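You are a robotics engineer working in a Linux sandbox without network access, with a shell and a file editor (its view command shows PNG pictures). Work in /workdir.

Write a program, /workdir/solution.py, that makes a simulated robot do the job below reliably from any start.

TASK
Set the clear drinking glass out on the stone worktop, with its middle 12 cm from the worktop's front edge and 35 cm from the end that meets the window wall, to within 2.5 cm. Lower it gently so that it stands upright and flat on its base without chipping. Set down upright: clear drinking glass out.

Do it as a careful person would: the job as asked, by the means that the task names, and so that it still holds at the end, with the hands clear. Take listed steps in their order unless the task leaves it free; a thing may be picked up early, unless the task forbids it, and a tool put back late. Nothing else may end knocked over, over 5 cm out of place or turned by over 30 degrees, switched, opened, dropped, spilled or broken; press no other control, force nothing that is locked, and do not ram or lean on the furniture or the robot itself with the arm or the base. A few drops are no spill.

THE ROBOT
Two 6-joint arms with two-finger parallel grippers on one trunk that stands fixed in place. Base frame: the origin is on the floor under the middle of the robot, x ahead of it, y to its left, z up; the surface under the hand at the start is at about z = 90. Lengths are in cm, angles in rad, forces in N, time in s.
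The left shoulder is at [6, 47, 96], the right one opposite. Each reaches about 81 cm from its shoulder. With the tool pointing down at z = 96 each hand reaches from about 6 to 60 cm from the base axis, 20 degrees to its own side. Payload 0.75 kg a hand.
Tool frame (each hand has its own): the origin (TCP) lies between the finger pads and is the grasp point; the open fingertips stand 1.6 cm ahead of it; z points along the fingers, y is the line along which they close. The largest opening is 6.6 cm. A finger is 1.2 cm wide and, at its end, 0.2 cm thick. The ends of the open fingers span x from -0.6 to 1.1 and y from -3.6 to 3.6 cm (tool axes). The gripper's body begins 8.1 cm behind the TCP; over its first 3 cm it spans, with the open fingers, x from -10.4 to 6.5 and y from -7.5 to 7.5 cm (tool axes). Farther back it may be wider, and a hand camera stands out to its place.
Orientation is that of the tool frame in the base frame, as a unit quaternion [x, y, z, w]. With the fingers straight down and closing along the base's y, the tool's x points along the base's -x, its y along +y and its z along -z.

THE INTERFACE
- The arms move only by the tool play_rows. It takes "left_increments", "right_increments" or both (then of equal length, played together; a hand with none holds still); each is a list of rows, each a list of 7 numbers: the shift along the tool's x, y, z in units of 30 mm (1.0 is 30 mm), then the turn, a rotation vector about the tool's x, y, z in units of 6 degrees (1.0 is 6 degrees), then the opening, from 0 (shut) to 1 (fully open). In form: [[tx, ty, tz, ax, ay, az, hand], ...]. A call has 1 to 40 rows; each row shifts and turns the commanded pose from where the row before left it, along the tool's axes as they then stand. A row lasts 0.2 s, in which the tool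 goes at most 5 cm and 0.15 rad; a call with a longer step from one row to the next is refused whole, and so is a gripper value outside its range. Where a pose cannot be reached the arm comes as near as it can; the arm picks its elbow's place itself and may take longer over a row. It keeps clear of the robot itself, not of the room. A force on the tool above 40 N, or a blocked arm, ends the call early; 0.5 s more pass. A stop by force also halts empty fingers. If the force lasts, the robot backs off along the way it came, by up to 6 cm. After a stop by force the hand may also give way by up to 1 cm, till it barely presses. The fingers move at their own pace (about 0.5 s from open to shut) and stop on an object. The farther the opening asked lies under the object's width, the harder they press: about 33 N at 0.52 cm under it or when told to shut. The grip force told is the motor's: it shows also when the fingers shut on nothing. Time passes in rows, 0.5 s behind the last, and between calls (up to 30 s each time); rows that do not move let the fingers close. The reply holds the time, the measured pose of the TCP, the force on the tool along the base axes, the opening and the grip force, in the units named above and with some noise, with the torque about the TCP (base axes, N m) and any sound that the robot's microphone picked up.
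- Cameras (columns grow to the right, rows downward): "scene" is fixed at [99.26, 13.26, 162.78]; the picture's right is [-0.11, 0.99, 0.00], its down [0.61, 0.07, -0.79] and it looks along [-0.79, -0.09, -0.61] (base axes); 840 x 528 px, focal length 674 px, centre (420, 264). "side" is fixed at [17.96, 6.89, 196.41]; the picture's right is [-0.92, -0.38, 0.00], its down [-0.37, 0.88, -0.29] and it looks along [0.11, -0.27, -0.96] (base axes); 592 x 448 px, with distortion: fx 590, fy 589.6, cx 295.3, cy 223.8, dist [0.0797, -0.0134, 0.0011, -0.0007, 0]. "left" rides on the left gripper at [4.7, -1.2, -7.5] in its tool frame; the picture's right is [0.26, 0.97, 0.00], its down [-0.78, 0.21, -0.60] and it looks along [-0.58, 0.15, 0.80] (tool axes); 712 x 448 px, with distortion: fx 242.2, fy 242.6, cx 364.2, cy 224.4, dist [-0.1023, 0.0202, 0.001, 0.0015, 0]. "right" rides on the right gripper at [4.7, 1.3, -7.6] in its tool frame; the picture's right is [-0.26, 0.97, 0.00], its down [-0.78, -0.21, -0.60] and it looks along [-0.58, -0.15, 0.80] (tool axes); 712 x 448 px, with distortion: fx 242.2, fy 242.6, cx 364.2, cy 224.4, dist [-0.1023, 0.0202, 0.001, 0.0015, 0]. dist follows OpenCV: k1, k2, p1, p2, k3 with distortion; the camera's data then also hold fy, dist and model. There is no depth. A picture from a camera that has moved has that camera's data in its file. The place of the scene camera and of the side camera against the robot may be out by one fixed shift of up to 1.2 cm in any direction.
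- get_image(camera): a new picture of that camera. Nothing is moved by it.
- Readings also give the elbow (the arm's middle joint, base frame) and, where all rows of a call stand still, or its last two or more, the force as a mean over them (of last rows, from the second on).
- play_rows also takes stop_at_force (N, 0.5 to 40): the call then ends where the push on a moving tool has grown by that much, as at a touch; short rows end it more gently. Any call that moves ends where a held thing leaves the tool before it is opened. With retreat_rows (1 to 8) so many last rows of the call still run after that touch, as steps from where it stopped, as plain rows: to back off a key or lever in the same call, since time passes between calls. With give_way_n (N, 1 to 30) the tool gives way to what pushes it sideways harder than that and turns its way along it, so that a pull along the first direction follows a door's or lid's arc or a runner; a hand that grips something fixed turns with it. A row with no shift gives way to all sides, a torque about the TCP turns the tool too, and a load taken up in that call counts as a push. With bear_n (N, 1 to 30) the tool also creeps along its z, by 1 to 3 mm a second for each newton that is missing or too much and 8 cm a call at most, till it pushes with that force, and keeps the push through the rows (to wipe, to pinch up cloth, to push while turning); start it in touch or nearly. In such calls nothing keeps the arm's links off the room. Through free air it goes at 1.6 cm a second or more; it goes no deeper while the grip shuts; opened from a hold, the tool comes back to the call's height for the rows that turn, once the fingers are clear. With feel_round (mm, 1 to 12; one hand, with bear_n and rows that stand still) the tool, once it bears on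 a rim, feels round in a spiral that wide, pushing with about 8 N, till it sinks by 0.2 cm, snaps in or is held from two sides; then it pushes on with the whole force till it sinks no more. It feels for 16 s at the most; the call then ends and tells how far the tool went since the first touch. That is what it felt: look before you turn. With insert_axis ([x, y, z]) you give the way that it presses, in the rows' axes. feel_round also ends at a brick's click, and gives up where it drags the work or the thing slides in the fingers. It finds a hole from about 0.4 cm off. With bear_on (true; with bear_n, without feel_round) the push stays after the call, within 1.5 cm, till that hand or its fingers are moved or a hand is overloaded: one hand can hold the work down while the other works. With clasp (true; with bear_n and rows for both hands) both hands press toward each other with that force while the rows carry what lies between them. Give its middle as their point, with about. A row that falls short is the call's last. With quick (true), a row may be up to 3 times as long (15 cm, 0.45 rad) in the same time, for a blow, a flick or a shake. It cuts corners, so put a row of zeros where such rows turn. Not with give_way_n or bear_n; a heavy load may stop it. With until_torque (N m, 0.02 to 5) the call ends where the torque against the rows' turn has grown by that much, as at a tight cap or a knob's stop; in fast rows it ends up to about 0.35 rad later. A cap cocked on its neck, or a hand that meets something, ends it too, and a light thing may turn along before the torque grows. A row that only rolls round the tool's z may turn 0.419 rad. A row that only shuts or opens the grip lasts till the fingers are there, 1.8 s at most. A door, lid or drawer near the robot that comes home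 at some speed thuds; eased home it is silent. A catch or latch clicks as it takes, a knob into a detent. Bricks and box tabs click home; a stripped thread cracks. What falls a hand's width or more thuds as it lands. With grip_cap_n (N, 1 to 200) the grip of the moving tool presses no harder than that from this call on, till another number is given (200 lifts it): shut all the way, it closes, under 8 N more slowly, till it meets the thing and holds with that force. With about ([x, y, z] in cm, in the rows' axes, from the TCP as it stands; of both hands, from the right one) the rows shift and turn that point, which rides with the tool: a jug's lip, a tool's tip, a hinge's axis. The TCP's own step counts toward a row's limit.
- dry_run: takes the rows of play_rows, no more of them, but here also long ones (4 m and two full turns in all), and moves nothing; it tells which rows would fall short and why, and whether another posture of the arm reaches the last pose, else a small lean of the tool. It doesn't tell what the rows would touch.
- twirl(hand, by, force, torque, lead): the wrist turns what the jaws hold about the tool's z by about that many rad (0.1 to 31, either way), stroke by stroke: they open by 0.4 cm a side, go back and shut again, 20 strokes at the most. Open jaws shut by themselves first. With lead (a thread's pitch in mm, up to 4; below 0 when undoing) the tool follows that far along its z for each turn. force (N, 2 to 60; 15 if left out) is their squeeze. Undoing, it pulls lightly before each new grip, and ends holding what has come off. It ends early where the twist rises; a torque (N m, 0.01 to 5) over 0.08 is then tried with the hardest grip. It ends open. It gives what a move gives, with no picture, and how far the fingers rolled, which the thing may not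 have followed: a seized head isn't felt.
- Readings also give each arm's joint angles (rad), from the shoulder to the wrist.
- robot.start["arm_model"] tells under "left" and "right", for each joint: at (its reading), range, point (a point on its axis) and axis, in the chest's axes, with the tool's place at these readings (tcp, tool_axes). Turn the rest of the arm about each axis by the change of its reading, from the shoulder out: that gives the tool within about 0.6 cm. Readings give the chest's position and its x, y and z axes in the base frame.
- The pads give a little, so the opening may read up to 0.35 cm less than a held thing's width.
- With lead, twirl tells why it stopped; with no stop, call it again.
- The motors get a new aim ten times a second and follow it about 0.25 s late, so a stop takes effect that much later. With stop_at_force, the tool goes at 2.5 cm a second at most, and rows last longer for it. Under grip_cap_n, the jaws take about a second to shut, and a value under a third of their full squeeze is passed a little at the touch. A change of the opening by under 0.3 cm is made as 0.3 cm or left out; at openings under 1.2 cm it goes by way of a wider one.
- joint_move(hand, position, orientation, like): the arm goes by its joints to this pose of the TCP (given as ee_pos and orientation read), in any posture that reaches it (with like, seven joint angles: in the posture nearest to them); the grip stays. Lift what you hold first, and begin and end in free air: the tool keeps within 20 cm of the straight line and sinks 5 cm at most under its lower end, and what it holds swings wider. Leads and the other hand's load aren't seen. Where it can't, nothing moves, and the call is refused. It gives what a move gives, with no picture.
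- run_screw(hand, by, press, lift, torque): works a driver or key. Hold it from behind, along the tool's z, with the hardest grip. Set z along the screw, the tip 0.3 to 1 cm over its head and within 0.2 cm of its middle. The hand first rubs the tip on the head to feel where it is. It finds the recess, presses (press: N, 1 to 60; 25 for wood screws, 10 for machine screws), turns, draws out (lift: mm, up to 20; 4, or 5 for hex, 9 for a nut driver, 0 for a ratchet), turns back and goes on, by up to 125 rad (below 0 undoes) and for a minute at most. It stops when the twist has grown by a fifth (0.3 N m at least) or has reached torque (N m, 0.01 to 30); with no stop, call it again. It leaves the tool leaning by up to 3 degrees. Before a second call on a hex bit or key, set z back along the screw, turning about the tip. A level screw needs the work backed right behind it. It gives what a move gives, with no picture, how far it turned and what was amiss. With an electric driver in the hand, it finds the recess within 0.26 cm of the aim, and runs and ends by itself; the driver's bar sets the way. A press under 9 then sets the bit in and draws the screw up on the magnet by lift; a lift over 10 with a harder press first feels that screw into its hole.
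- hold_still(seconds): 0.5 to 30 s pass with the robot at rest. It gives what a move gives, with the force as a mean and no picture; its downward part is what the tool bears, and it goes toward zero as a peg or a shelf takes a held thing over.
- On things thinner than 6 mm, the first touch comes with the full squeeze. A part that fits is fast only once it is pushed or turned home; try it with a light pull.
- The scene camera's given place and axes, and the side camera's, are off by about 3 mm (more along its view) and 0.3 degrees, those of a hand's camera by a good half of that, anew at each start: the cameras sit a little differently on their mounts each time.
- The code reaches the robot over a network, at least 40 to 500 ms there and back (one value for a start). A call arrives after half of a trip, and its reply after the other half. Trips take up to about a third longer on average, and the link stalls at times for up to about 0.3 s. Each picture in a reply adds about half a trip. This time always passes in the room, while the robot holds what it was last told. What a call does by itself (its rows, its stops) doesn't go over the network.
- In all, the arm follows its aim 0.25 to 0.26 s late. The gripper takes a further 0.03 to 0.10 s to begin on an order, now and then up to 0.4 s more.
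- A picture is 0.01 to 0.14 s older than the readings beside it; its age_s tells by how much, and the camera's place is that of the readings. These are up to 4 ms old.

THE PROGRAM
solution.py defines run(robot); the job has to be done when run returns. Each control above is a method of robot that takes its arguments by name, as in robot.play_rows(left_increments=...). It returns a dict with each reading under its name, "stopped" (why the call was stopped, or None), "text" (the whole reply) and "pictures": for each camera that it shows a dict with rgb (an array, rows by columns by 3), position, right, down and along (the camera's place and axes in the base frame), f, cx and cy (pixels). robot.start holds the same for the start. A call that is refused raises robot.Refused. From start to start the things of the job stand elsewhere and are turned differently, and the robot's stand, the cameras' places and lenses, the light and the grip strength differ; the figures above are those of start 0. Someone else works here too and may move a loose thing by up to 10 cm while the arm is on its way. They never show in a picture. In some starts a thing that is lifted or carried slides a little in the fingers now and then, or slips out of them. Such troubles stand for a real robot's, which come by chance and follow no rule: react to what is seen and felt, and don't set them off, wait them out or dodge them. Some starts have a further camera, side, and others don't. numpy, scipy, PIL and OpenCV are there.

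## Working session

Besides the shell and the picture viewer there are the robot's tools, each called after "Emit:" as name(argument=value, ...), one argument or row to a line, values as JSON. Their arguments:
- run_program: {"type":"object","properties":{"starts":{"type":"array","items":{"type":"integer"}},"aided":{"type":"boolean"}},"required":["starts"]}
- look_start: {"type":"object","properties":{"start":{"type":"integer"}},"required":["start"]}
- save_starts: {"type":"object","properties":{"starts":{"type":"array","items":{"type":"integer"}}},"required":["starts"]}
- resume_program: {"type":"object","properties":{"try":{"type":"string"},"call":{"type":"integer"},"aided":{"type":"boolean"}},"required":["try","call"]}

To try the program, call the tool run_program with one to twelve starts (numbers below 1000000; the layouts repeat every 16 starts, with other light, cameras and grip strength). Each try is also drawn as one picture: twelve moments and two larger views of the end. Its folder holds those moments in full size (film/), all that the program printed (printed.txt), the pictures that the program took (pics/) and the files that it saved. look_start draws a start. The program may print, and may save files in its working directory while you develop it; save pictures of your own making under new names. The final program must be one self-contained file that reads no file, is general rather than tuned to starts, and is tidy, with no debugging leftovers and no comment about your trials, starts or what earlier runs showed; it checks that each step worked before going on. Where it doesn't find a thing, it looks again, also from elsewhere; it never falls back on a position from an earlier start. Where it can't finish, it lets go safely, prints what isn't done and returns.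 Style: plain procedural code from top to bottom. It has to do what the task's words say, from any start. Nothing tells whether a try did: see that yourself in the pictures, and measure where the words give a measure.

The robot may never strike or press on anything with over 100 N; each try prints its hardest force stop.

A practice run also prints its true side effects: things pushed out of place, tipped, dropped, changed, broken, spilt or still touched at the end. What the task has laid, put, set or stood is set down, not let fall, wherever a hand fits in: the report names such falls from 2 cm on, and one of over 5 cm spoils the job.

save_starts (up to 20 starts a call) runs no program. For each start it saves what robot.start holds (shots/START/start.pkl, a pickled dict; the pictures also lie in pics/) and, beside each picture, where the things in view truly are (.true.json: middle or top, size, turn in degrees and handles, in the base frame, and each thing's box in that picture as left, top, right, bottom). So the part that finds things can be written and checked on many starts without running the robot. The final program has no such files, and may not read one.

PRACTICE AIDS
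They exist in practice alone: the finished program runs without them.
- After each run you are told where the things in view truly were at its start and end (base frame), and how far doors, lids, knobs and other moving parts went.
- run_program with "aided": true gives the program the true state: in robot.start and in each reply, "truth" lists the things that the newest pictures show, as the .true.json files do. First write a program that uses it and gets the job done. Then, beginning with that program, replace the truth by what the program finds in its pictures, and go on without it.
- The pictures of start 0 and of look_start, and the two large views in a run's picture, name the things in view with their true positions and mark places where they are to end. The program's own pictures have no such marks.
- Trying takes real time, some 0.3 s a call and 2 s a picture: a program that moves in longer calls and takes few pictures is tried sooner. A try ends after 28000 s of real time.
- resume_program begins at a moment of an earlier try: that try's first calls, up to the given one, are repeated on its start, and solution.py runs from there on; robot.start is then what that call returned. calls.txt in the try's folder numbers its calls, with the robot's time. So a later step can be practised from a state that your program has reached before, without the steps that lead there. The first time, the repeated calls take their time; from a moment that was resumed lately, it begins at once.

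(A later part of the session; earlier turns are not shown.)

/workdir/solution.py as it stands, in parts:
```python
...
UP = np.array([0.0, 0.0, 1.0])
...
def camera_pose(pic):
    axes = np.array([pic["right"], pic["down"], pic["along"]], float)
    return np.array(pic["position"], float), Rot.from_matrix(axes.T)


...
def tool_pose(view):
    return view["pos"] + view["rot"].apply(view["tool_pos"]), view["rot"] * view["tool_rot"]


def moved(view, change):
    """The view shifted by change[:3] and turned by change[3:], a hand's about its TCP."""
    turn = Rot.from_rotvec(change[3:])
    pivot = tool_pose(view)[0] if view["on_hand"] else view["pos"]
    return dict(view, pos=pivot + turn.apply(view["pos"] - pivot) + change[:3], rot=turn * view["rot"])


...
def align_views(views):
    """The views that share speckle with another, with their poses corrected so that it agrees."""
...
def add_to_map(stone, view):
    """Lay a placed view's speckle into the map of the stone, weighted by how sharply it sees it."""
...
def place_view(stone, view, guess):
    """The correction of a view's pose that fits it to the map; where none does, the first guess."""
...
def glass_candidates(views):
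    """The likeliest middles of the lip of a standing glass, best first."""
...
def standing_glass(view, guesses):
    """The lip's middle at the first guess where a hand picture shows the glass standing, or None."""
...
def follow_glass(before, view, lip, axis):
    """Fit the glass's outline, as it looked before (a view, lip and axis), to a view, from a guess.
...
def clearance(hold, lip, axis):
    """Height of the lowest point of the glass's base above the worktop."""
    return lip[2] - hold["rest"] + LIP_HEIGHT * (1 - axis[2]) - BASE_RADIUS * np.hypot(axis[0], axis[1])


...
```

Emit:
run_program(
  starts=[3208,3209,3210,3211,3212,3213,3214,3215],
  aided=false,
)

```text
start 3208: the program ran to its end; ended at 63 s after 44 calls; force stops 0; side effects: none; picture: runs/022_start3208/film.png
truly, at the start (base frame, cm): tumbler middle [42.4, -2.8, 94.6], turned 34.0 degrees; front worktop top [38.5, 35.0, 90.0], turned -90.0 degrees; small dark pancake middle [59.2, -27.8, 92.9]; front right knob middle [57.7, 61.5, 91.6], turned to 0.0 degrees (shut 0.0, open 160.0); back right knob middle [57.7, 69.5, 91.6], turned to 0.0 degrees (shut 0.0, open 160.0); strawberry middle [62.0, -48.7, 93.3], turned -157.0 degrees; strawberry middle [62.8, -45.5, 93.0], turned -86.0 degrees; strawberry middle [64.2, -43.4, 93.7], turned -30.0 degrees; cooling rack middle [65.0, -27.5, 90.8], turned -88.0 degrees; oven temperature dial middle [23.7, 56.5, 80.6], turned to 0.0 degrees (shut 0.0, open 260.0); strawberry middle [65.7, -46.9, 95.6], turned -73.0 degrees; butter pat middle [58.8, -10.9, 93.2]; bowl of strawberries middle [65.0, -48.0, 93.4], turned -90.0 degrees; butter dish middle [58.5, -9.5, 92.8], turned -90.0 degrees; strawberry middle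 [65.3, -48.4, 92.3], turned 139.0 degrees; strawberry middle [67.0, -44.9, 93.0], turned -78.0 degrees
truly, at the end (base frame, cm): tumbler middle [37.8, -30.6, 94.6], turned 4.0 degrees; front worktop top [38.5, 35.0, 90.0], turned -90.0 degrees; front right knob middle [57.7, 61.5, 91.6], turned to 0.0 degrees (shut 0.0, open 160.0); back right knob middle [57.7, 69.5, 91.6], turned to 0.0 degrees (shut 0.0, open 160.0); strawberry middle [62.0, -48.7, 93.3], turned -157.0 degrees; small dark pancake middle [59.2, -27.8, 92.9]; oven temperature dial middle [23.7, 56.5, 80.6], turned to 0.0 degrees (shut 0.0, open 260.0); strawberry middle [62.8, -45.5, 93.0], turned -86.0 degrees; strawberry middle [64.2, -43.4, 93.7], turned -30.0 degrees; strawberry middle [65.7, -46.9, 95.6], turned -73.0 degrees; bowl of strawberries middle [65.0, -48.0, 93.4], turned -90.0 degrees; strawberry middle [66.2, -51.0, 95.4], turned 96.0 degrees; strawberry middle [65.3, -48.4, 92.3], turned 139.0 degrees; strawberry middle [65.0, -51.4, 93.2], turned 153.0 degrees; strawberry middle [67.0, -44.9, 93.0], turned -78.0 degrees; strawberry middle [68.0, -48.9, 93.2], turned 14.0 degrees
truly, parts that move: front right knob turns from 0 (shut) to 160 (open) degrees: 0 at the start, 0 to 0 on the way, 0 at the end; back right knob turns from 0 (shut) to 160 (open) degrees: 0 at the start, 0 to 0 on the way, 0 at the end; oven temperature dial turns from 0 (shut) to 260 (open) degrees: 0 at the start, 0 to 0 on the way, 0 at the end; back left knob turns from 0 (shut) to 160 (open) degrees: 0 at the start, 0 to 0 on the way, 0 at the end; top kitchen unit drawer slides from 0 (shut) to 475 (open) mm: 0 at the start, 0 to 0 on the way, 0 at the end
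Done: the glass stands upright, 0.4 cm from its place.

start 3209: the program ran to its end; ended at 160 s after 111 calls; force stops 0; side effects: none; picture: runs/022_start3209/film.png
truly, at the start (base frame, cm): tumbler middle [48.5, -2.1, 94.6], turned 165.0 degrees; front worktop top [43.5, 30.0, 90.0], turned -90.0 degrees; front right knob middle [62.7, 56.5, 91.6], turned to 0.0 degrees (shut 0.0, open 160.0); oven temperature dial middle [28.7, 51.5, 80.6], turned to 0.0 degrees (shut 0.0, open 260.0); back right knob middle [62.7, 64.5, 91.6], turned to 0.0 degrees (shut 0.0, open 160.0); small dark pancake middle [64.2, -32.8, 92.9]; butter pat middle [63.8, -16.0, 93.2]; butter pat middle [63.3, -13.1, 93.2]; butter dish middle [63.5, -14.5, 92.8], turned -90.0 degrees; golden pancake middle [79.9, 55.9, 96.0]; cooling rack middle [70.0, -32.5, 90.8], turned -88.0 degrees
truly, at the end (base frame, cm): tumbler middle [42.4, -35.2, 94.6], turned 114.0 degrees; front worktop top [43.5, 30.0, 90.0], turned -90.0 degrees; small dark pancake middle [64.2, -32.8, 92.9]; oven temperature dial middle [28.7, 51.5, 80.6], turned to 0.0 degrees (shut 0.0, open 260.0); front right knob middle [62.7, 56.5, 91.6], turned to 0.0 degrees (shut 0.0, open 160.0); strawberry middle [67.0, -53.7, 93.3], turned -157.0 degrees; strawberry middle [67.7, -50.6, 93.0], turned -86.0 degrees; strawberry middle [69.2, -48.5, 93.7], turned -30.0 degrees; strawberry middle [70.7, -51.9, 95.6], turned -73.0 degrees; bowl of strawberries middle [70.0, -53.0, 93.4], turned -90.0 degrees; cooling rack middle [70.0, -32.5, 90.8], turned -88.0 degrees; strawberry middle [70.3, -53.4, 92.3], turned 139.0 degrees; strawberry middle [71.2, -56.0, 95.4], turned 96.0 degrees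; strawberry middle [70.0, -56.4, 93.2], turned 153.0 degrees; back right knob middle [62.7, 64.5, 91.6], turned to 0.0 degrees (shut 0.0, open 160.0); strawberry middle [72.0, -49.9, 93.0], turned -78.0 degrees
truly, parts that move: front right knob turns from 0 (shut) to 160 (open) degrees: 0 at the start, 0 to 0 on the way, 0 at the end; oven temperature dial turns from 0 (shut) to 260 (open) degrees: 0 at the start, 0 to 0 on the way, 0 at the end; back right knob turns from 0 (shut) to 160 (open) degrees: 0 at the start, 0 to 0 on the way, 0 at the end; top kitchen unit drawer slides from 0 (shut) to 475 (open) mm: 0 at the start, 0 to 0 on the way, 0 at the end; second kitchen unit drawer slides from 0 (shut) to 475 (open) mm: 0 at the start, 0 to 0 on the way, 0 at the end
Done: the glass stands upright, 0.1 cm from its place.

start 3210: the program ran to its end; ended at 75 s after 47 calls; force stops 0; side effects: none; picture: runs/022_start3210/film.png
truly, at the start (base frame, cm): tumbler middle [34.7, -5.1, 94.6], turned 116.0 degrees; butter pat middle [63.3, -8.1, 93.2]; butter dish middle [63.5, -9.5, 92.8], turned -90.0 degrees; butter pat middle [63.8, -11.0, 93.2]; top kitchen unit drawer middle [54.7, 15.8, 77.8], slid to 0.0 (shut 0.0, open 47.5); small dark pancake middle [64.2, -27.8, 92.9]
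truly, at the end (base frame, cm): tumbler middle [42.5, -30.4, 94.6], turned 81.0 degrees; front worktop top [43.5, 35.0, 90.0], turned -90.0 degrees; oven temperature dial middle [28.7, 56.5, 80.6], turned to 0.0 degrees (shut 0.0, open 260.0); strawberry middle [67.0, -48.7, 93.3], turned -157.0 degrees; small dark pancake middle [64.2, -27.8, 92.9]; strawberry middle [67.8, -45.6, 93.0], turned -86.0 degrees; strawberry middle [69.2, -43.5, 93.7], turned -30.0 degrees; front right knob middle [62.7, 61.5, 91.6], turned to 0.0 degrees (shut 0.0, open 160.0); strawberry middle [70.7, -46.9, 95.6], turned -73.0 degrees; bowl of strawberries middle [70.0, -48.0, 93.4], turned -90.0 degrees; strawberry middle [71.2, -51.0, 95.4], turned 96.0 degrees; strawberry middle [70.0, -51.4, 93.2], turned 153.0 degrees; strawberry middle [70.3, -48.4, 92.3], turned 139.0 degrees; strawberry middle [72.0, -44.9, 93.0], turned -78.0 degrees; cooling rack middle [70.0, -27.5, 90.8], turned -88.0 degrees
truly, parts that move: top kitchen unit drawer slides from 0 (shut) to 475 (open) mm: 0 at the start, 0 to 0 on the way, 0 at the end; oven temperature dial turns from 0 (shut) to 260 (open) degrees: 0 at the start, 0 to 0 on the way, 0 at the end; front right knob turns from 0 (shut) to 160 (open) degrees: 0 at the start, 0 to 0 on the way, 0 at the end; second kitchen unit drawer slides from 0 (shut) to 475 (open) mm: 0 at the start, 0 to 0 on the way, 0 at the end
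Done: the glass stands upright, 0.6 cm from its place.

start 3211: the program ran to its end; ended at 66 s after 46 calls; force stops 0; side effects: none; picture: runs/022_start3211/film.png
truly, at the start (base frame, cm): tumbler middle [36.9, -2.8, 94.6], turned -161.0 degrees; front worktop top [43.5, 35.0, 90.0], turned -90.0 degrees; oven temperature dial middle [28.7, 56.5, 80.6], turned to 0.0 degrees (shut 0.0, open 260.0); front right knob middle [62.7, 61.5, 91.6], turned to 0.0 degrees (shut 0.0, open 160.0); back right knob middle [62.7, 69.5, 91.6], turned to 0.0 degrees (shut 0.0, open 160.0); small dark pancake middle [64.2, -27.8, 92.9]; strawberry middle [67.0, -48.7, 93.3], turned -157.0 degrees; strawberry middle [67.8, -45.6, 93.0], turned -86.0 degrees; strawberry middle [69.2, -43.5, 93.7], turned -30.0 degrees; back left knob middle [62.7, 77.5, 91.6], turned to 0.0 degrees (shut 0.0, open 160.0); strawberry middle [70.7, -46.9, 95.6], turned -73.0 degrees; bowl of strawberries middle [70.0, -48.0, 93.4], turned -90.0 degrees; cooling rack middle [70.0, -27.5, 90.8], turned -88.0 degrees; strawberry middle [70.3, -48.4, 92.3], turned 139.0 degrees; strawberry middle [70.0, -51.4, 93.2], turned 153.0 degrees; strawberry middle [71.2, -51.0, 95.4], turned 96.0 degrees
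truly, at the end (base frame, cm): tumbler middle [42.7, -30.3, 94.6], turned 166.0 degrees; front worktop top [43.5, 35.0, 90.0], turned -90.0 degrees; oven temperature dial middle [28.7, 56.5, 80.6], turned to 0.0 degrees (shut 0.0, open 260.0); front right knob middle [62.7, 61.5, 91.6], turned to 0.0 degrees (shut 0.0, open 160.0); back right knob middle [62.7, 69.5, 91.6], turned to 0.0 degrees (shut 0.0, open 160.0); strawberry middle [67.0, -48.7, 93.3], turned -157.0 degrees; small dark pancake middle [64.2, -27.8, 92.9]; strawberry middle [67.8, -45.6, 93.0], turned -86.0 degrees; strawberry middle [69.2, -43.5, 93.7], turned -30.0 degrees; strawberry middle [70.7, -46.9, 95.6], turned -73.0 degrees; bowl of strawberries middle [70.0, -48.0, 93.4], turned -90.0 degrees; strawberry middle [71.2, -51.0, 95.4], turned 96.0 degrees; strawberry middle [70.0, -51.4, 93.2], turned 153.0 degrees; strawberry middle [70.3, -48.4, 92.3], turned 139.0 degrees; back left knob middle [62.7, 77.5, 91.6], turned to 0.0 degrees (shut 0.0, open 160.0); strawberry middle [72.0, -44.9, 93.0], turned -78.0 degrees
truly, parts that move: oven temperature dial turns from 0 (shut) to 260 (open) degrees: 0 at the start, 0 to 0 on the way, 0 at the end; front right knob turns from 0 (shut) to 160 (open) degrees: 0 at the start, 0 to 0 on the way, 0 at the end; back right knob turns from 0 (shut) to 160 (open) degrees: 0 at the start, 0 to 0 on the way, 0 at the end; back left knob turns from 0 (shut) to 160 (open) degrees: 0 at the start, 0 to 0 on the way, 0 at the end; top kitchen unit drawer slides from 0 (shut) to 475 (open) mm: 0 at the start, 0 to 0 on the way, 0 at the end; second kitchen unit drawer slides from 0 (shut) to 475 (open) mm: 0 at the start, 0 to 0 on the way, 0 at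 the end
Done: the glass stands upright, 0.3 cm from its place.

start 3212: the program ran to its end; ended at 76 s after 54 calls; force stops 0; side effects: none; picture: runs/022_start3212/film.png
truly, at the start (base frame, cm): tumbler middle [38.2, -2.5, 94.6], turned 37.0 degrees; front worktop top [38.5, 30.0, 90.0], turned -90.0 degrees; small dark pancake middle [59.2, -32.8, 92.9]; front right knob middle [57.7, 56.5, 91.6], turned to 0.0 degrees (shut 0.0, open 160.0); strawberry middle [62.0, -53.7, 93.3], turned -157.0 degrees; strawberry middle [62.7, -50.6, 93.0], turned -86.0 degrees; strawberry middle [64.2, -48.5, 93.7], turned -30.0 degrees; strawberry middle [65.7, -51.9, 95.6], turned -73.0 degrees; bowl of strawberries middle [65.0, -53.0, 93.4], turned -90.0 degrees; strawberry middle [65.3, -53.4, 92.3], turned 139.0 degrees; back right knob middle [57.7, 64.5, 91.6], turned to 0.0 degrees (shut 0.0, open 160.0); strawberry middle [66.2, -56.0, 95.4], turned 96.0 degrees; strawberry middle [67.0, -49.9, 93.0], turned -78.0 degrees; strawberry middle [65.0, -56.4, 93.2], turned 153.0 degrees; cooling rack middle [65.0, -32.5, 90.8], turned -88.0 degrees; oven temperature dial middle [23.7, 51.5, 80.6], turned to 0.0 degrees (shut 0.0, open 260.0)
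truly, at the end (base frame, cm): tumbler middle [37.6, -35.2, 94.6], turned -2.0 degrees; front worktop top [38.5, 30.0, 90.0], turned -90.0 degrees; front right knob middle [57.7, 56.5, 91.6], turned to 0.0 degrees (shut 0.0, open 160.0); back right knob middle [57.7, 64.5, 91.6], turned to 0.0 degrees (shut 0.0, open 160.0); oven temperature dial middle [23.7, 51.5, 80.6], turned to 0.0 degrees (shut 0.0, open 260.0); small dark pancake middle [59.2, -32.8, 92.9]; back left knob middle [57.7, 72.5, 91.6], turned to 0.0 degrees (shut 0.0, open 160.0); strawberry middle [62.0, -53.7, 93.3], turned -157.0 degrees; strawberry middle [62.7, -50.6, 93.0], turned -86.0 degrees; strawberry middle [64.2, -48.5, 93.7], turned -30.0 degrees; strawberry middle [65.7, -51.9, 95.6], turned -73.0 degrees; golden pancake middle [74.9, 55.9, 96.0]; bowl of strawberries middle [65.0, -53.0, 93.4], turned -90.0 degrees; cooling rack middle [65.0, -32.5, 90.8], turned -88.0 degrees; strawberry middle [66.2, -56.0, 95.4], turned 96.0 degrees; strawberry middle [65.3, -53.4, 92.3], turned 139.0 degrees
truly, parts that move: front right knob turns from 0 (shut) to 160 (open) degrees: 0 at the start, 0 to 0 on the way, 0 at the end; back right knob turns from 0 (shut) to 160 (open) degrees: 0 at the start, 0 to 0 on the way, 0 at the end; oven temperature dial turns from 0 (shut) to 260 (open) degrees: 0 at the start, 0 to 0 on the way, 0 at the end; back left knob turns from 0 (shut) to 160 (open) degrees: 0 at the start, 0 to 0 on the way, 0 at the end; top kitchen unit drawer slides from 0 (shut) to 475 (open) mm: 0 at the start, 0 to 0 on the way, 0 at the end; front left knob turns from 0 (shut) to 160 (open) degrees: 0 at the start, 0 to 0 on the way, 0 at the end
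Done: the glass stands upright, 0.2 cm from its place.

start 3213: the program ran to its end; ended at 68 s after 44 calls; force stops 0; side effects: none; picture: runs/022_start3213/film.png
truly, at the start (base frame, cm): tumbler middle [46.3, -1.0, 94.6], turned -31.0 degrees; front worktop top [43.5, 35.0, 90.0], turned -90.0 degrees; front right knob middle [62.7, 61.5, 91.6], turned to 0.0 degrees (shut 0.0, open 160.0); oven temperature dial middle [28.7, 56.5, 80.6], turned to 0.0 degrees (shut 0.0, open 260.0); back right knob middle [62.7, 69.5, 91.6], turned to 0.0 degrees (shut 0.0, open 160.0); back left knob middle [62.7, 77.5, 91.6], turned to 0.0 degrees (shut 0.0, open 160.0); front left knob middle [62.7, 85.5, 91.6], turned to 0.0 degrees (shut 0.0, open 160.0); oven mode dial middle [28.7, 90.5, 80.6], turned to 0.0 degrees (shut 0.0, open 270.0); golden pancake middle [79.9, 60.9, 96.0]; small dark pancake middle [64.2, -27.8, 92.9]
truly, at the end (base frame, cm): tumbler middle [42.8, -30.4, 94.6], turned -56.0 degrees; front worktop top [43.5, 35.0, 90.0], turned -90.0 degrees; front right knob middle [62.7, 61.5, 91.6], turned to 0.0 degrees (shut 0.0, open 160.0); oven temperature dial middle [28.7, 56.5, 80.6], turned to 0.0 degrees (shut 0.0, open 260.0); back right knob middle [62.7, 69.5, 91.6], turned to 0.0 degrees (shut 0.0, open 160.0); back left knob middle [62.7, 77.5, 91.6], turned to 0.0 degrees (shut 0.0, open 160.0); front left knob middle [62.7, 85.5, 91.6], turned to 0.0 degrees (shut 0.0, open 160.0); small dark pancake middle [64.2, -27.8, 92.9]; strawberry middle [67.0, -48.7, 93.3], turned -157.0 degrees; oven mode dial middle [28.7, 90.5, 80.6], turned to 0.0 degrees (shut 0.0, open 270.0); strawberry middle [67.8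, -45.5, 93.0], turned -86.0 degrees; strawberry middle [69.2, -43.4, 93.7], turned -30.0 degrees; strawberry middle [70.7, -46.9, 95.6], turned -73.0 degrees; golden pancake middle [79.9, 60.9, 96.0]; bowl of strawberries middle [70.0, -48.0, 93.4], turned -90.0 degrees; strawberry middle [71.2, -51.0, 95.4], turned 96.0 degrees
truly, parts that move: front right knob turns from 0 (shut) to 160 (open) degrees: 0 at the start, 0 to 0 on the way, 0 at the end; oven temperature dial turns from 0 (shut) to 260 (open) degrees: 0 at the start, 0 to 0 on the way, 0 at the end; back right knob turns from 0 (shut) to 160 (open) degrees: 0 at the start, 0 to 0 on the way, 0 at the end; back left knob turns from 0 (shut) to 160 (open) degrees: 0 at the start, 0 to 0 on the way, 0 at the end; front left knob turns from 0 (shut) to 160 (open) degrees: 0 at the start, 0 to 0 on the way, 0 at the end; oven mode dial turns from 0 (shut) to 270 (open) degrees: 0 at the start, 0 to 0 on the way, 0 at the end; top kitchen unit drawer slides from 0 (shut) to 475 (open) mm: 0 at the start, 0 to 0 on the way, 0 at the end
Done: the glass stands upright, 0.3 cm from its place.

start 3214: the program ran to its end; ended at 61 s after 44 calls; force stops 0; side effects: none; picture: runs/022_start3214/film.png
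truly, at the start (base frame, cm): tumbler middle [46.4, -11.0, 94.6], turned 18.0 degrees; front worktop top [43.5, 35.0, 90.0], turned -90.0 degrees; oven temperature dial middle [28.7, 56.5, 80.6], turned to 0.0 degrees (shut 0.0, open 260.0); front right knob middle [62.7, 61.5, 91.6], turned to 0.0 degrees (shut 0.0, open 160.0); back right knob middle [62.7, 69.5, 91.6], turned to 0.0 degrees (shut 0.0, open 160.0); serving plate middle [70.8, 19.5, 93.0], turned -90.0 degrees; golden pancake middle [79.9, 60.9, 96.0]; top kitchen unit drawer middle [54.7, 15.8, 77.8], slid to 0.0 (shut 0.0, open 47.5); small dark pancake middle [64.2, -27.8, 92.9]
truly, at the end (base frame, cm): tumbler middle [42.4, -30.2, 94.6], turned 4.0 degrees; front worktop top [43.5, 35.0, 90.0], turned -90.0 degrees; oven temperature dial middle [28.7, 56.5, 80.6], turned to 0.0 degrees (shut 0.0, open 260.0); front right knob middle [62.7, 61.5, 91.6], turned to 0.0 degrees (shut 0.0, open 160.0); back right knob middle [62.7, 69.5, 91.6], turned to 0.0 degrees (shut 0.0, open 160.0); strawberry middle [67.0, -48.7, 93.3], turned -157.0 degrees; small dark pancake middle [64.2, -27.8, 92.9]; strawberry middle [67.8, -45.5, 93.0], turned -86.0 degrees; strawberry middle [69.2, -43.4, 93.7], turned -30.0 degrees; strawberry middle [70.7, -46.9, 95.6], turned -73.0 degrees; bowl of strawberries middle [70.0, -48.0, 93.4], turned -90.0 degrees; strawberry middle [71.2, -51.0, 95.4], turned 96.0 degrees; strawberry middle [70.0, -51.4, 93.2], turned 153.0 degrees; strawberry middle [70.3, -48.4, 92.3], turned 139.0 degrees; strawberry middle [72.0, -44.9, 93.0], turned -78.0 degrees; serving plate middle [70.8, 19.5, 93.0], turned -90.0 degrees
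truly, parts that move: oven temperature dial turns from 0 (shut) to 260 (open) degrees: 0 at the start, 0 to 0 on the way, 0 at the end; front right knob turns from 0 (shut) to 160 (open) degrees: 0 at the start, 0 to 0 on the way, 0 at the end; back right knob turns from 0 (shut) to 160 (open) degrees: 0 at the start, 0 to 0 on the way, 0 at the end; top kitchen unit drawer slides from 0 (shut) to 475 (open) mm: 0 at the start, 0 to 0 on the way, 0 at the end
Done: the glass stands upright, 0.3 cm from its place.

start 3215: the program ran to its end; ended at 92 s after 69 calls; force stops 0; side effects: none; picture: runs/022_start3215/film.png
truly, at the start (base frame, cm): tumbler middle [39.1, -14.7, 94.6], turned 49.0 degrees; front worktop top [38.5, 35.0, 90.0], turned -90.0 degrees; oven temperature dial middle [23.7, 56.5, 80.6], turned to 0.0 degrees (shut 0.0, open 260.0); small dark pancake middle [59.2, -27.8, 92.9]; front right knob middle [57.7, 61.5, 91.6], turned to 0.0 degrees (shut 0.0, open 160.0); back right knob middle [57.7, 69.5, 91.6], turned to 0.0 degrees (shut 0.0, open 160.0); butter pat middle [58.8, -11.0, 93.2]; strawberry middle [62.0, -48.7, 93.3], turned -157.0 degrees; butter dish middle [58.5, -9.5, 92.8], turned -90.0 degrees; strawberry middle [62.8, -45.6, 93.0], turned -86.0 degrees; butter pat middle [58.3, -8.1, 93.2]; cooling rack middle [65.0, -27.5, 90.8], turned -88.0 degrees; strawberry middle [64.2, -43.5, 93.7], turned -30.0 degrees
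truly, at the end (base frame, cm): tumbler middle [37.9, -29.3, 94.6], turned 42.0 degrees; front worktop top [38.5, 35.0, 90.0], turned -90.0 degrees; strawberry middle [62.0, -48.7, 93.3], turned -157.0 degrees; small dark pancake middle [59.2, -27.8, 92.9]; strawberry middle [62.8, -45.6, 93.0], turned -86.0 degrees; strawberry middle [64.2, -43.5, 93.7], turned -30.0 degrees; oven temperature dial middle [23.7, 56.5, 80.6], turned to 0.0 degrees (shut 0.0, open 260.0); strawberry middle [65.7, -46.9, 95.6], turned -73.0 degrees; bowl of strawberries middle [65.0, -48.0, 93.4], turned -90.0 degrees; strawberry middle [66.2, -51.0, 95.4], turned 96.0 degrees; strawberry middle [65.3, -48.4, 92.3], turned 139.0 degrees; strawberry middle [65.0, -51.4, 93.2], turned 153.0 degrees; strawberry middle [67.0, -44.9, 93.0], turned -78.0 degrees; front right knob middle [57.7, 61.5, 91.6], turned to 0.0 degrees (shut 0.0, open 160.0); strawberry middle [68.0, -48.9, 93.2], turned 14.0 degrees; cooling rack middle [65.0, -27.5, 90.8], turned -88.0 degrees
truly, parts that move: oven temperature dial turns from 0 (shut) to 260 (open) degrees: 0 at the start, 0 to 0 on the way, 0 at the end; front right knob turns from 0 (shut) to 160 (open) degrees: 0 at the start, 0 to 0 on the way, 0 at the end; back right knob turns from 0 (shut) to 160 (open) degrees: 0 at the start, 0 to 0 on the way, 0 at the end; top kitchen unit drawer slides from 0 (shut) to 475 (open) mm: 0 at the start, 0 to 0 on the way, 0 at the end
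Done: the glass stands upright, 0.6 cm from its place.
```

```bash
cd /workdir/dev && cat > after.py <<'E'
import sys,glob,json,os,numpy as np,cv2
from multiprocessing import Pool
cv2.setNumThreads(1)
exec(open('/workdir/solution.py').read())
MOUNT={'right':([4.7,1.3,-7.6],[[-.26,.97,0],[-.78,-.21,-.6],[-.58,-.15,.8]]),'left':([4.7,-1.2,-7.5],[[.26,.97,0],[-.78,.21,-.6],[-.58,.15,.8]])}
def load(f):
    pic=json.load(open(f[:-3]+'json')); name=f[:-4].split('_')[-1]
    v={'grey':np.log(cv2.imread(f).astype(np.float32).mean(2)+15),'lens':np.array([[pic['f'],0,pic['cx']],[0,pic.get('fy',pic['f']),pic['cy']],[0,0,1]]),'dist':np.array(pic.get('dist',np.zeros(5)),float),'on_hand':name in MOUNT,'name':name,'n':os.path.basename(f)[:3]}
    v['pos'],v['rot']=camera_pose(pic)
    if v['on_hand']:
        r=Rot.from_matrix(np.array(MOUNT[name][1]).T); v.update(tool_pos=-r.inv().apply(MOUNT[name][0]),tool_rot=r.inv(),gap=6.6)
    return v
def one(d):
    V=[load(f) for f in sorted(glob.glob(d+'/pics/*.png')) if '/000_' not in f]
    k=[i for i,v in enumerate(V) if v['on_hand']][2]+1
    stone={'sum':0.,'weight':0.}
    for v in align_views(V[:k]): add_to_map(stone,v)
    ch={'left':np.zeros(6),'right':np.zeros(6)}; lip=None; seen=None; out=[]
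    for v in V[k:]:
        if not v['on_hand']:
            if seen: out.append('%s hold: slid %.1f, tilt<=%.0f, heights %s'%(hand,d0-dmin,tmax,' '.join('%.1f'%c for c in cl))); lip=seen[1]; seen=None
            continue
        v['gap']=0.4 if seen else 3.3
        ch[v['name']]=place_view(stone,v,ch[v['name']]); v=moved(v,ch[v['name']]); p,r=tool_pose(v)
        if seen:
            b,l,a=seen; op,orr=tool_pose(b); t=r*orr.inv(); l,a=p+t.apply(l-op),t.apply(a)
            fits=[follow_glass(seen,v,l,a)]
            if fits[0][2]<.6: fits+=[follow_glass(seen,v,l-s*a,a) for s in (1.,2.,3.)]
            l,a,_=max(fits,key=lambda x:x[2]); seen=(v,l,a)
            dmin=min(dmin,(l-p)@a); tmax=max(tmax,np.degrees(np.arccos(min(a[2],1)))); cl.append(clearance({'rest':lip[2]},l,a))
        elif p[2]<100.5: seen=(v,lip,UP); d0=dmin=lip[2]-p[2]; tmax=0; cl=[]; hand=v['name']
        else:
            l=standing_glass(v,([lip] if lip is not None else [])+glass_candidates([v]))
            if l is not None:
                if lip is not None and np.linalg.norm((l-lip)[:2])>1.2: out.append('moved %.1f by pic %s'%(np.linalg.norm((l-lip)[:2]),v['n']))
                lip=l
    return os.path.basename(d),out
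for n,o in Pool(2).imap(one,sorted(glob.glob('/workdir/runs/02[12]_*'))): print(n,' | '.join(o),flush=True)
E
OMP_NUM_THREADS=1 timeout 570 python3 after.py; cat ../runs/02[12]_*/printed.txt | sort | uniq -c | cut -c1-140
```

```text
021_start3200 right hold: slid 0.0, tilt<=4, heights 1.1 2.0 1.8 1.7 1.6 1.3 0.5 0.1 0.1
021_start3201 right hold: slid 0.0, tilt<=4, heights 1.2 1.8 1.8 1.8 1.2 1.1 0.7 0.1 0.1 0.1
021_start3202 right hold: slid 1.0, tilt<=2, heights 1.7 0.7 0.7 0.3 -0.0 -0.0 | right hold: slid 0.0, tilt<=4, heights 1.0 1.9 1.9 1.7 1.4 0.6 0.0 0.0
021_start3203 moved 7.8 by pic 015 | right hold: slid 0.0, tilt<=4, heights 1.2 1.9 1.9 1.6 1.2 0.4 0.1 0.1
021_start3204 moved 7.4 by pic 014 | right hold: slid 0.0, tilt<=4, heights 1.4 1.7 1.6 1.7 1.7 1.2 0.9 0.4 0.1 0.0 0.0
021_start3205 right hold: slid 0.0, tilt<=5, heights 1.1 1.8 1.5 1.5 0.9 0.5 0.1 0.0 0.0
021_start3206 moved 9.4 by pic 022 | right hold: slid 0.1, tilt<=4, heights 1.5 1.8 1.4 1.4 1.7 1.0 0.7 -0.0 -0.0 -0.1
021_start3207 right hold: slid 0.0, tilt<=4, heights 1.7 1.7 1.7 1.7 1.3 1.0 0.4 0.2 0.1
022_start3208 right hold: slid 0.0, tilt<=4, heights 1.4 1.5 1.6 1.6 1.6 1.2 1.1 0.5 0.1 0.0
022_start3209 moved 9.4 by pic 015 | left hold: slid 1.7, tilt<=2, heights 0.5 0.5 -0.0 -0.0 | left hold: slid 0.0, tilt<=3, heights 1.6 3.3 3.4 2.9 2.6 1.9 1.1 0.0 0.0 | right hold: slid 0.0, tilt<=2, heights 1.4 2.0 1.6 1.7 1.7 1.4 1.1 0.6 0.1 0.0
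022_start3210 right hold: slid 0.1, tilt<=4, heights 1.4 1.4 1.6 1.6 1.0 0.5 0.2 0.0 -0.1 -0.1 -0.1
022_start3211 right hold: slid 0.0, tilt<=3, heights 1.5 1.7 1.6 1.5 1.5 1.1 1.0 0.5 -0.0 0.0
022_start3212 moved 6.4 by pic 016 | right hold: slid 0.0, tilt<=2, heights 1.2 1.7 1.7 1.7 1.8 1.4 1.1 0.3 0.1 0.1
022_start3213 right hold: slid 0.0, tilt<=4, heights 1.8 1.7 1.7 1.4 1.4 0.9 0.5 0.2 0.0 0.0
022_start3214 right hold: slid 0.0, tilt<=4, heights 1.0 1.9 1.6 1.6 1.1 0.9 0.6 0.1 0.0 0.0
022_start3215 right hold: slid 1.1, tilt<=5, heights 1.1 0.7 0.7 0.3 -0.1 -0.0 -0.0 -0.0 | right hold: slid 0.1, tilt<=5, heights 0.9 1.8 1.8 1.6 0.9 0.3 -0.0 0.0
      1 Done: the glass stands upright, 0.1 cm from its place.
      7 Done: the glass stands upright, 0.2 cm from its place.
      4 Done: the glass stands upright, 0.3 cm from its place.
      1 Done: the glass stands upright, 0.4 cm from its place.
      3 Done: the glass stands upright, 0.6 cm from its place.
```

View /workdir/runs/022_start3209/film.png

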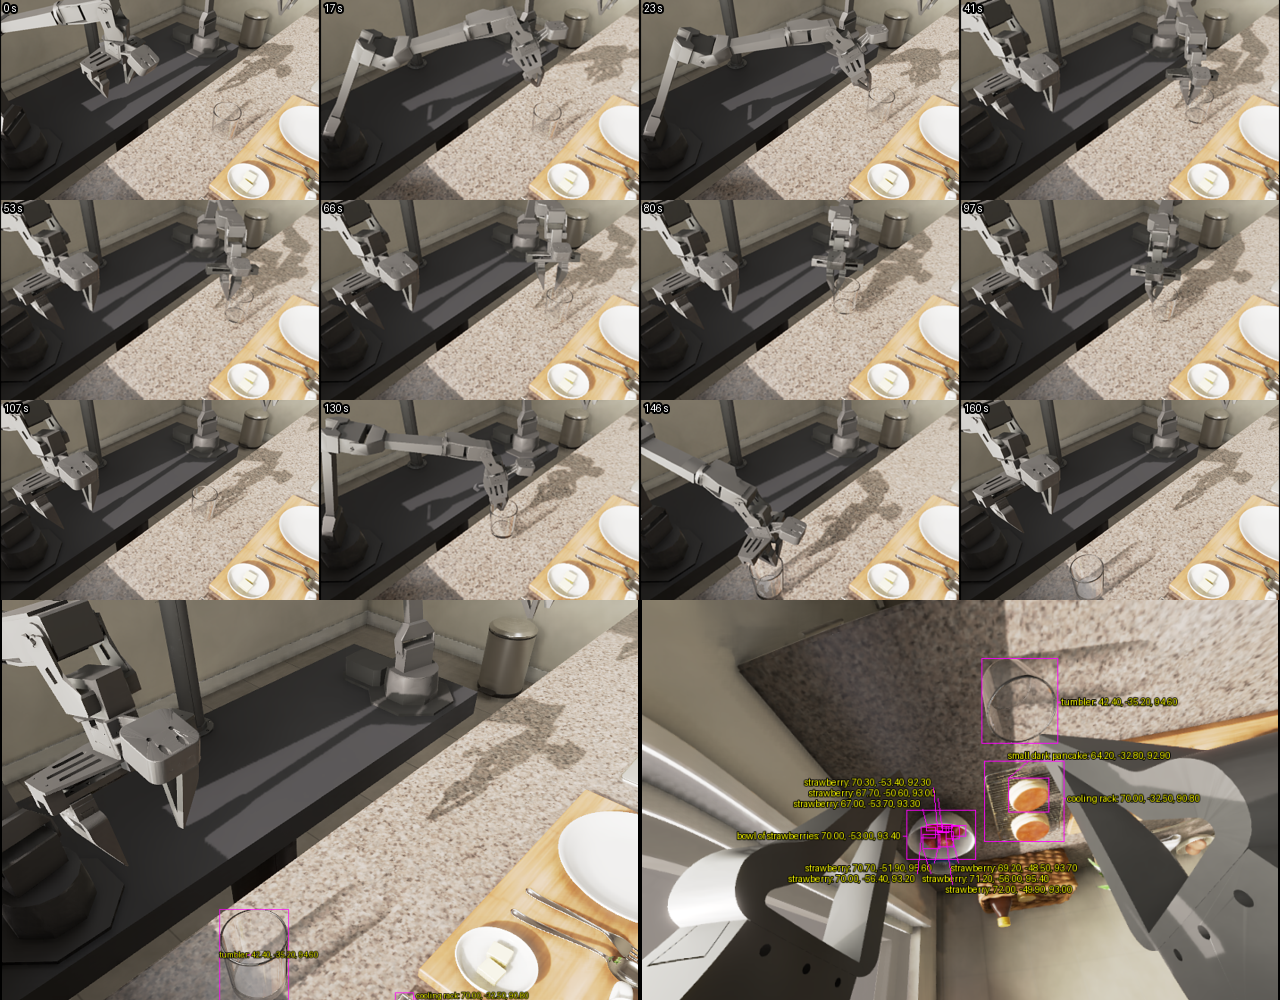

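```bash
cd /workdir && cmp solution.py runs/022_start3215/solution.py && cmp solution.py runs/021_start3200/solution.py && echo identical; grep -nE '^(import|from) |print\(' solution.py
```

```text
identical
8:import cv2
9:import numpy as np
10:from numpy.lib.stride_tricks import sliding_window_view
11:from scipy.ndimage import gaussian_filter1d, maximum_filter1d, uniform_filter1d
12:from scipy.optimize import least_squares
13:from scipy.spatial.transform import Rotation as Rot
735:        print("Not done: the worktop's front edge and its end at the wall were not found.")
752:            print("The glass was not felt to touch down; it may have slipped from the fingers.")
754:            print("Not done: the hand could not be drawn clear of the glass.")
763:        print("Not done: no upright glass was found on the worktop.")
767:    print(f"{verdict}: the glass stands upright, {off:.1f} cm from its place.")
```

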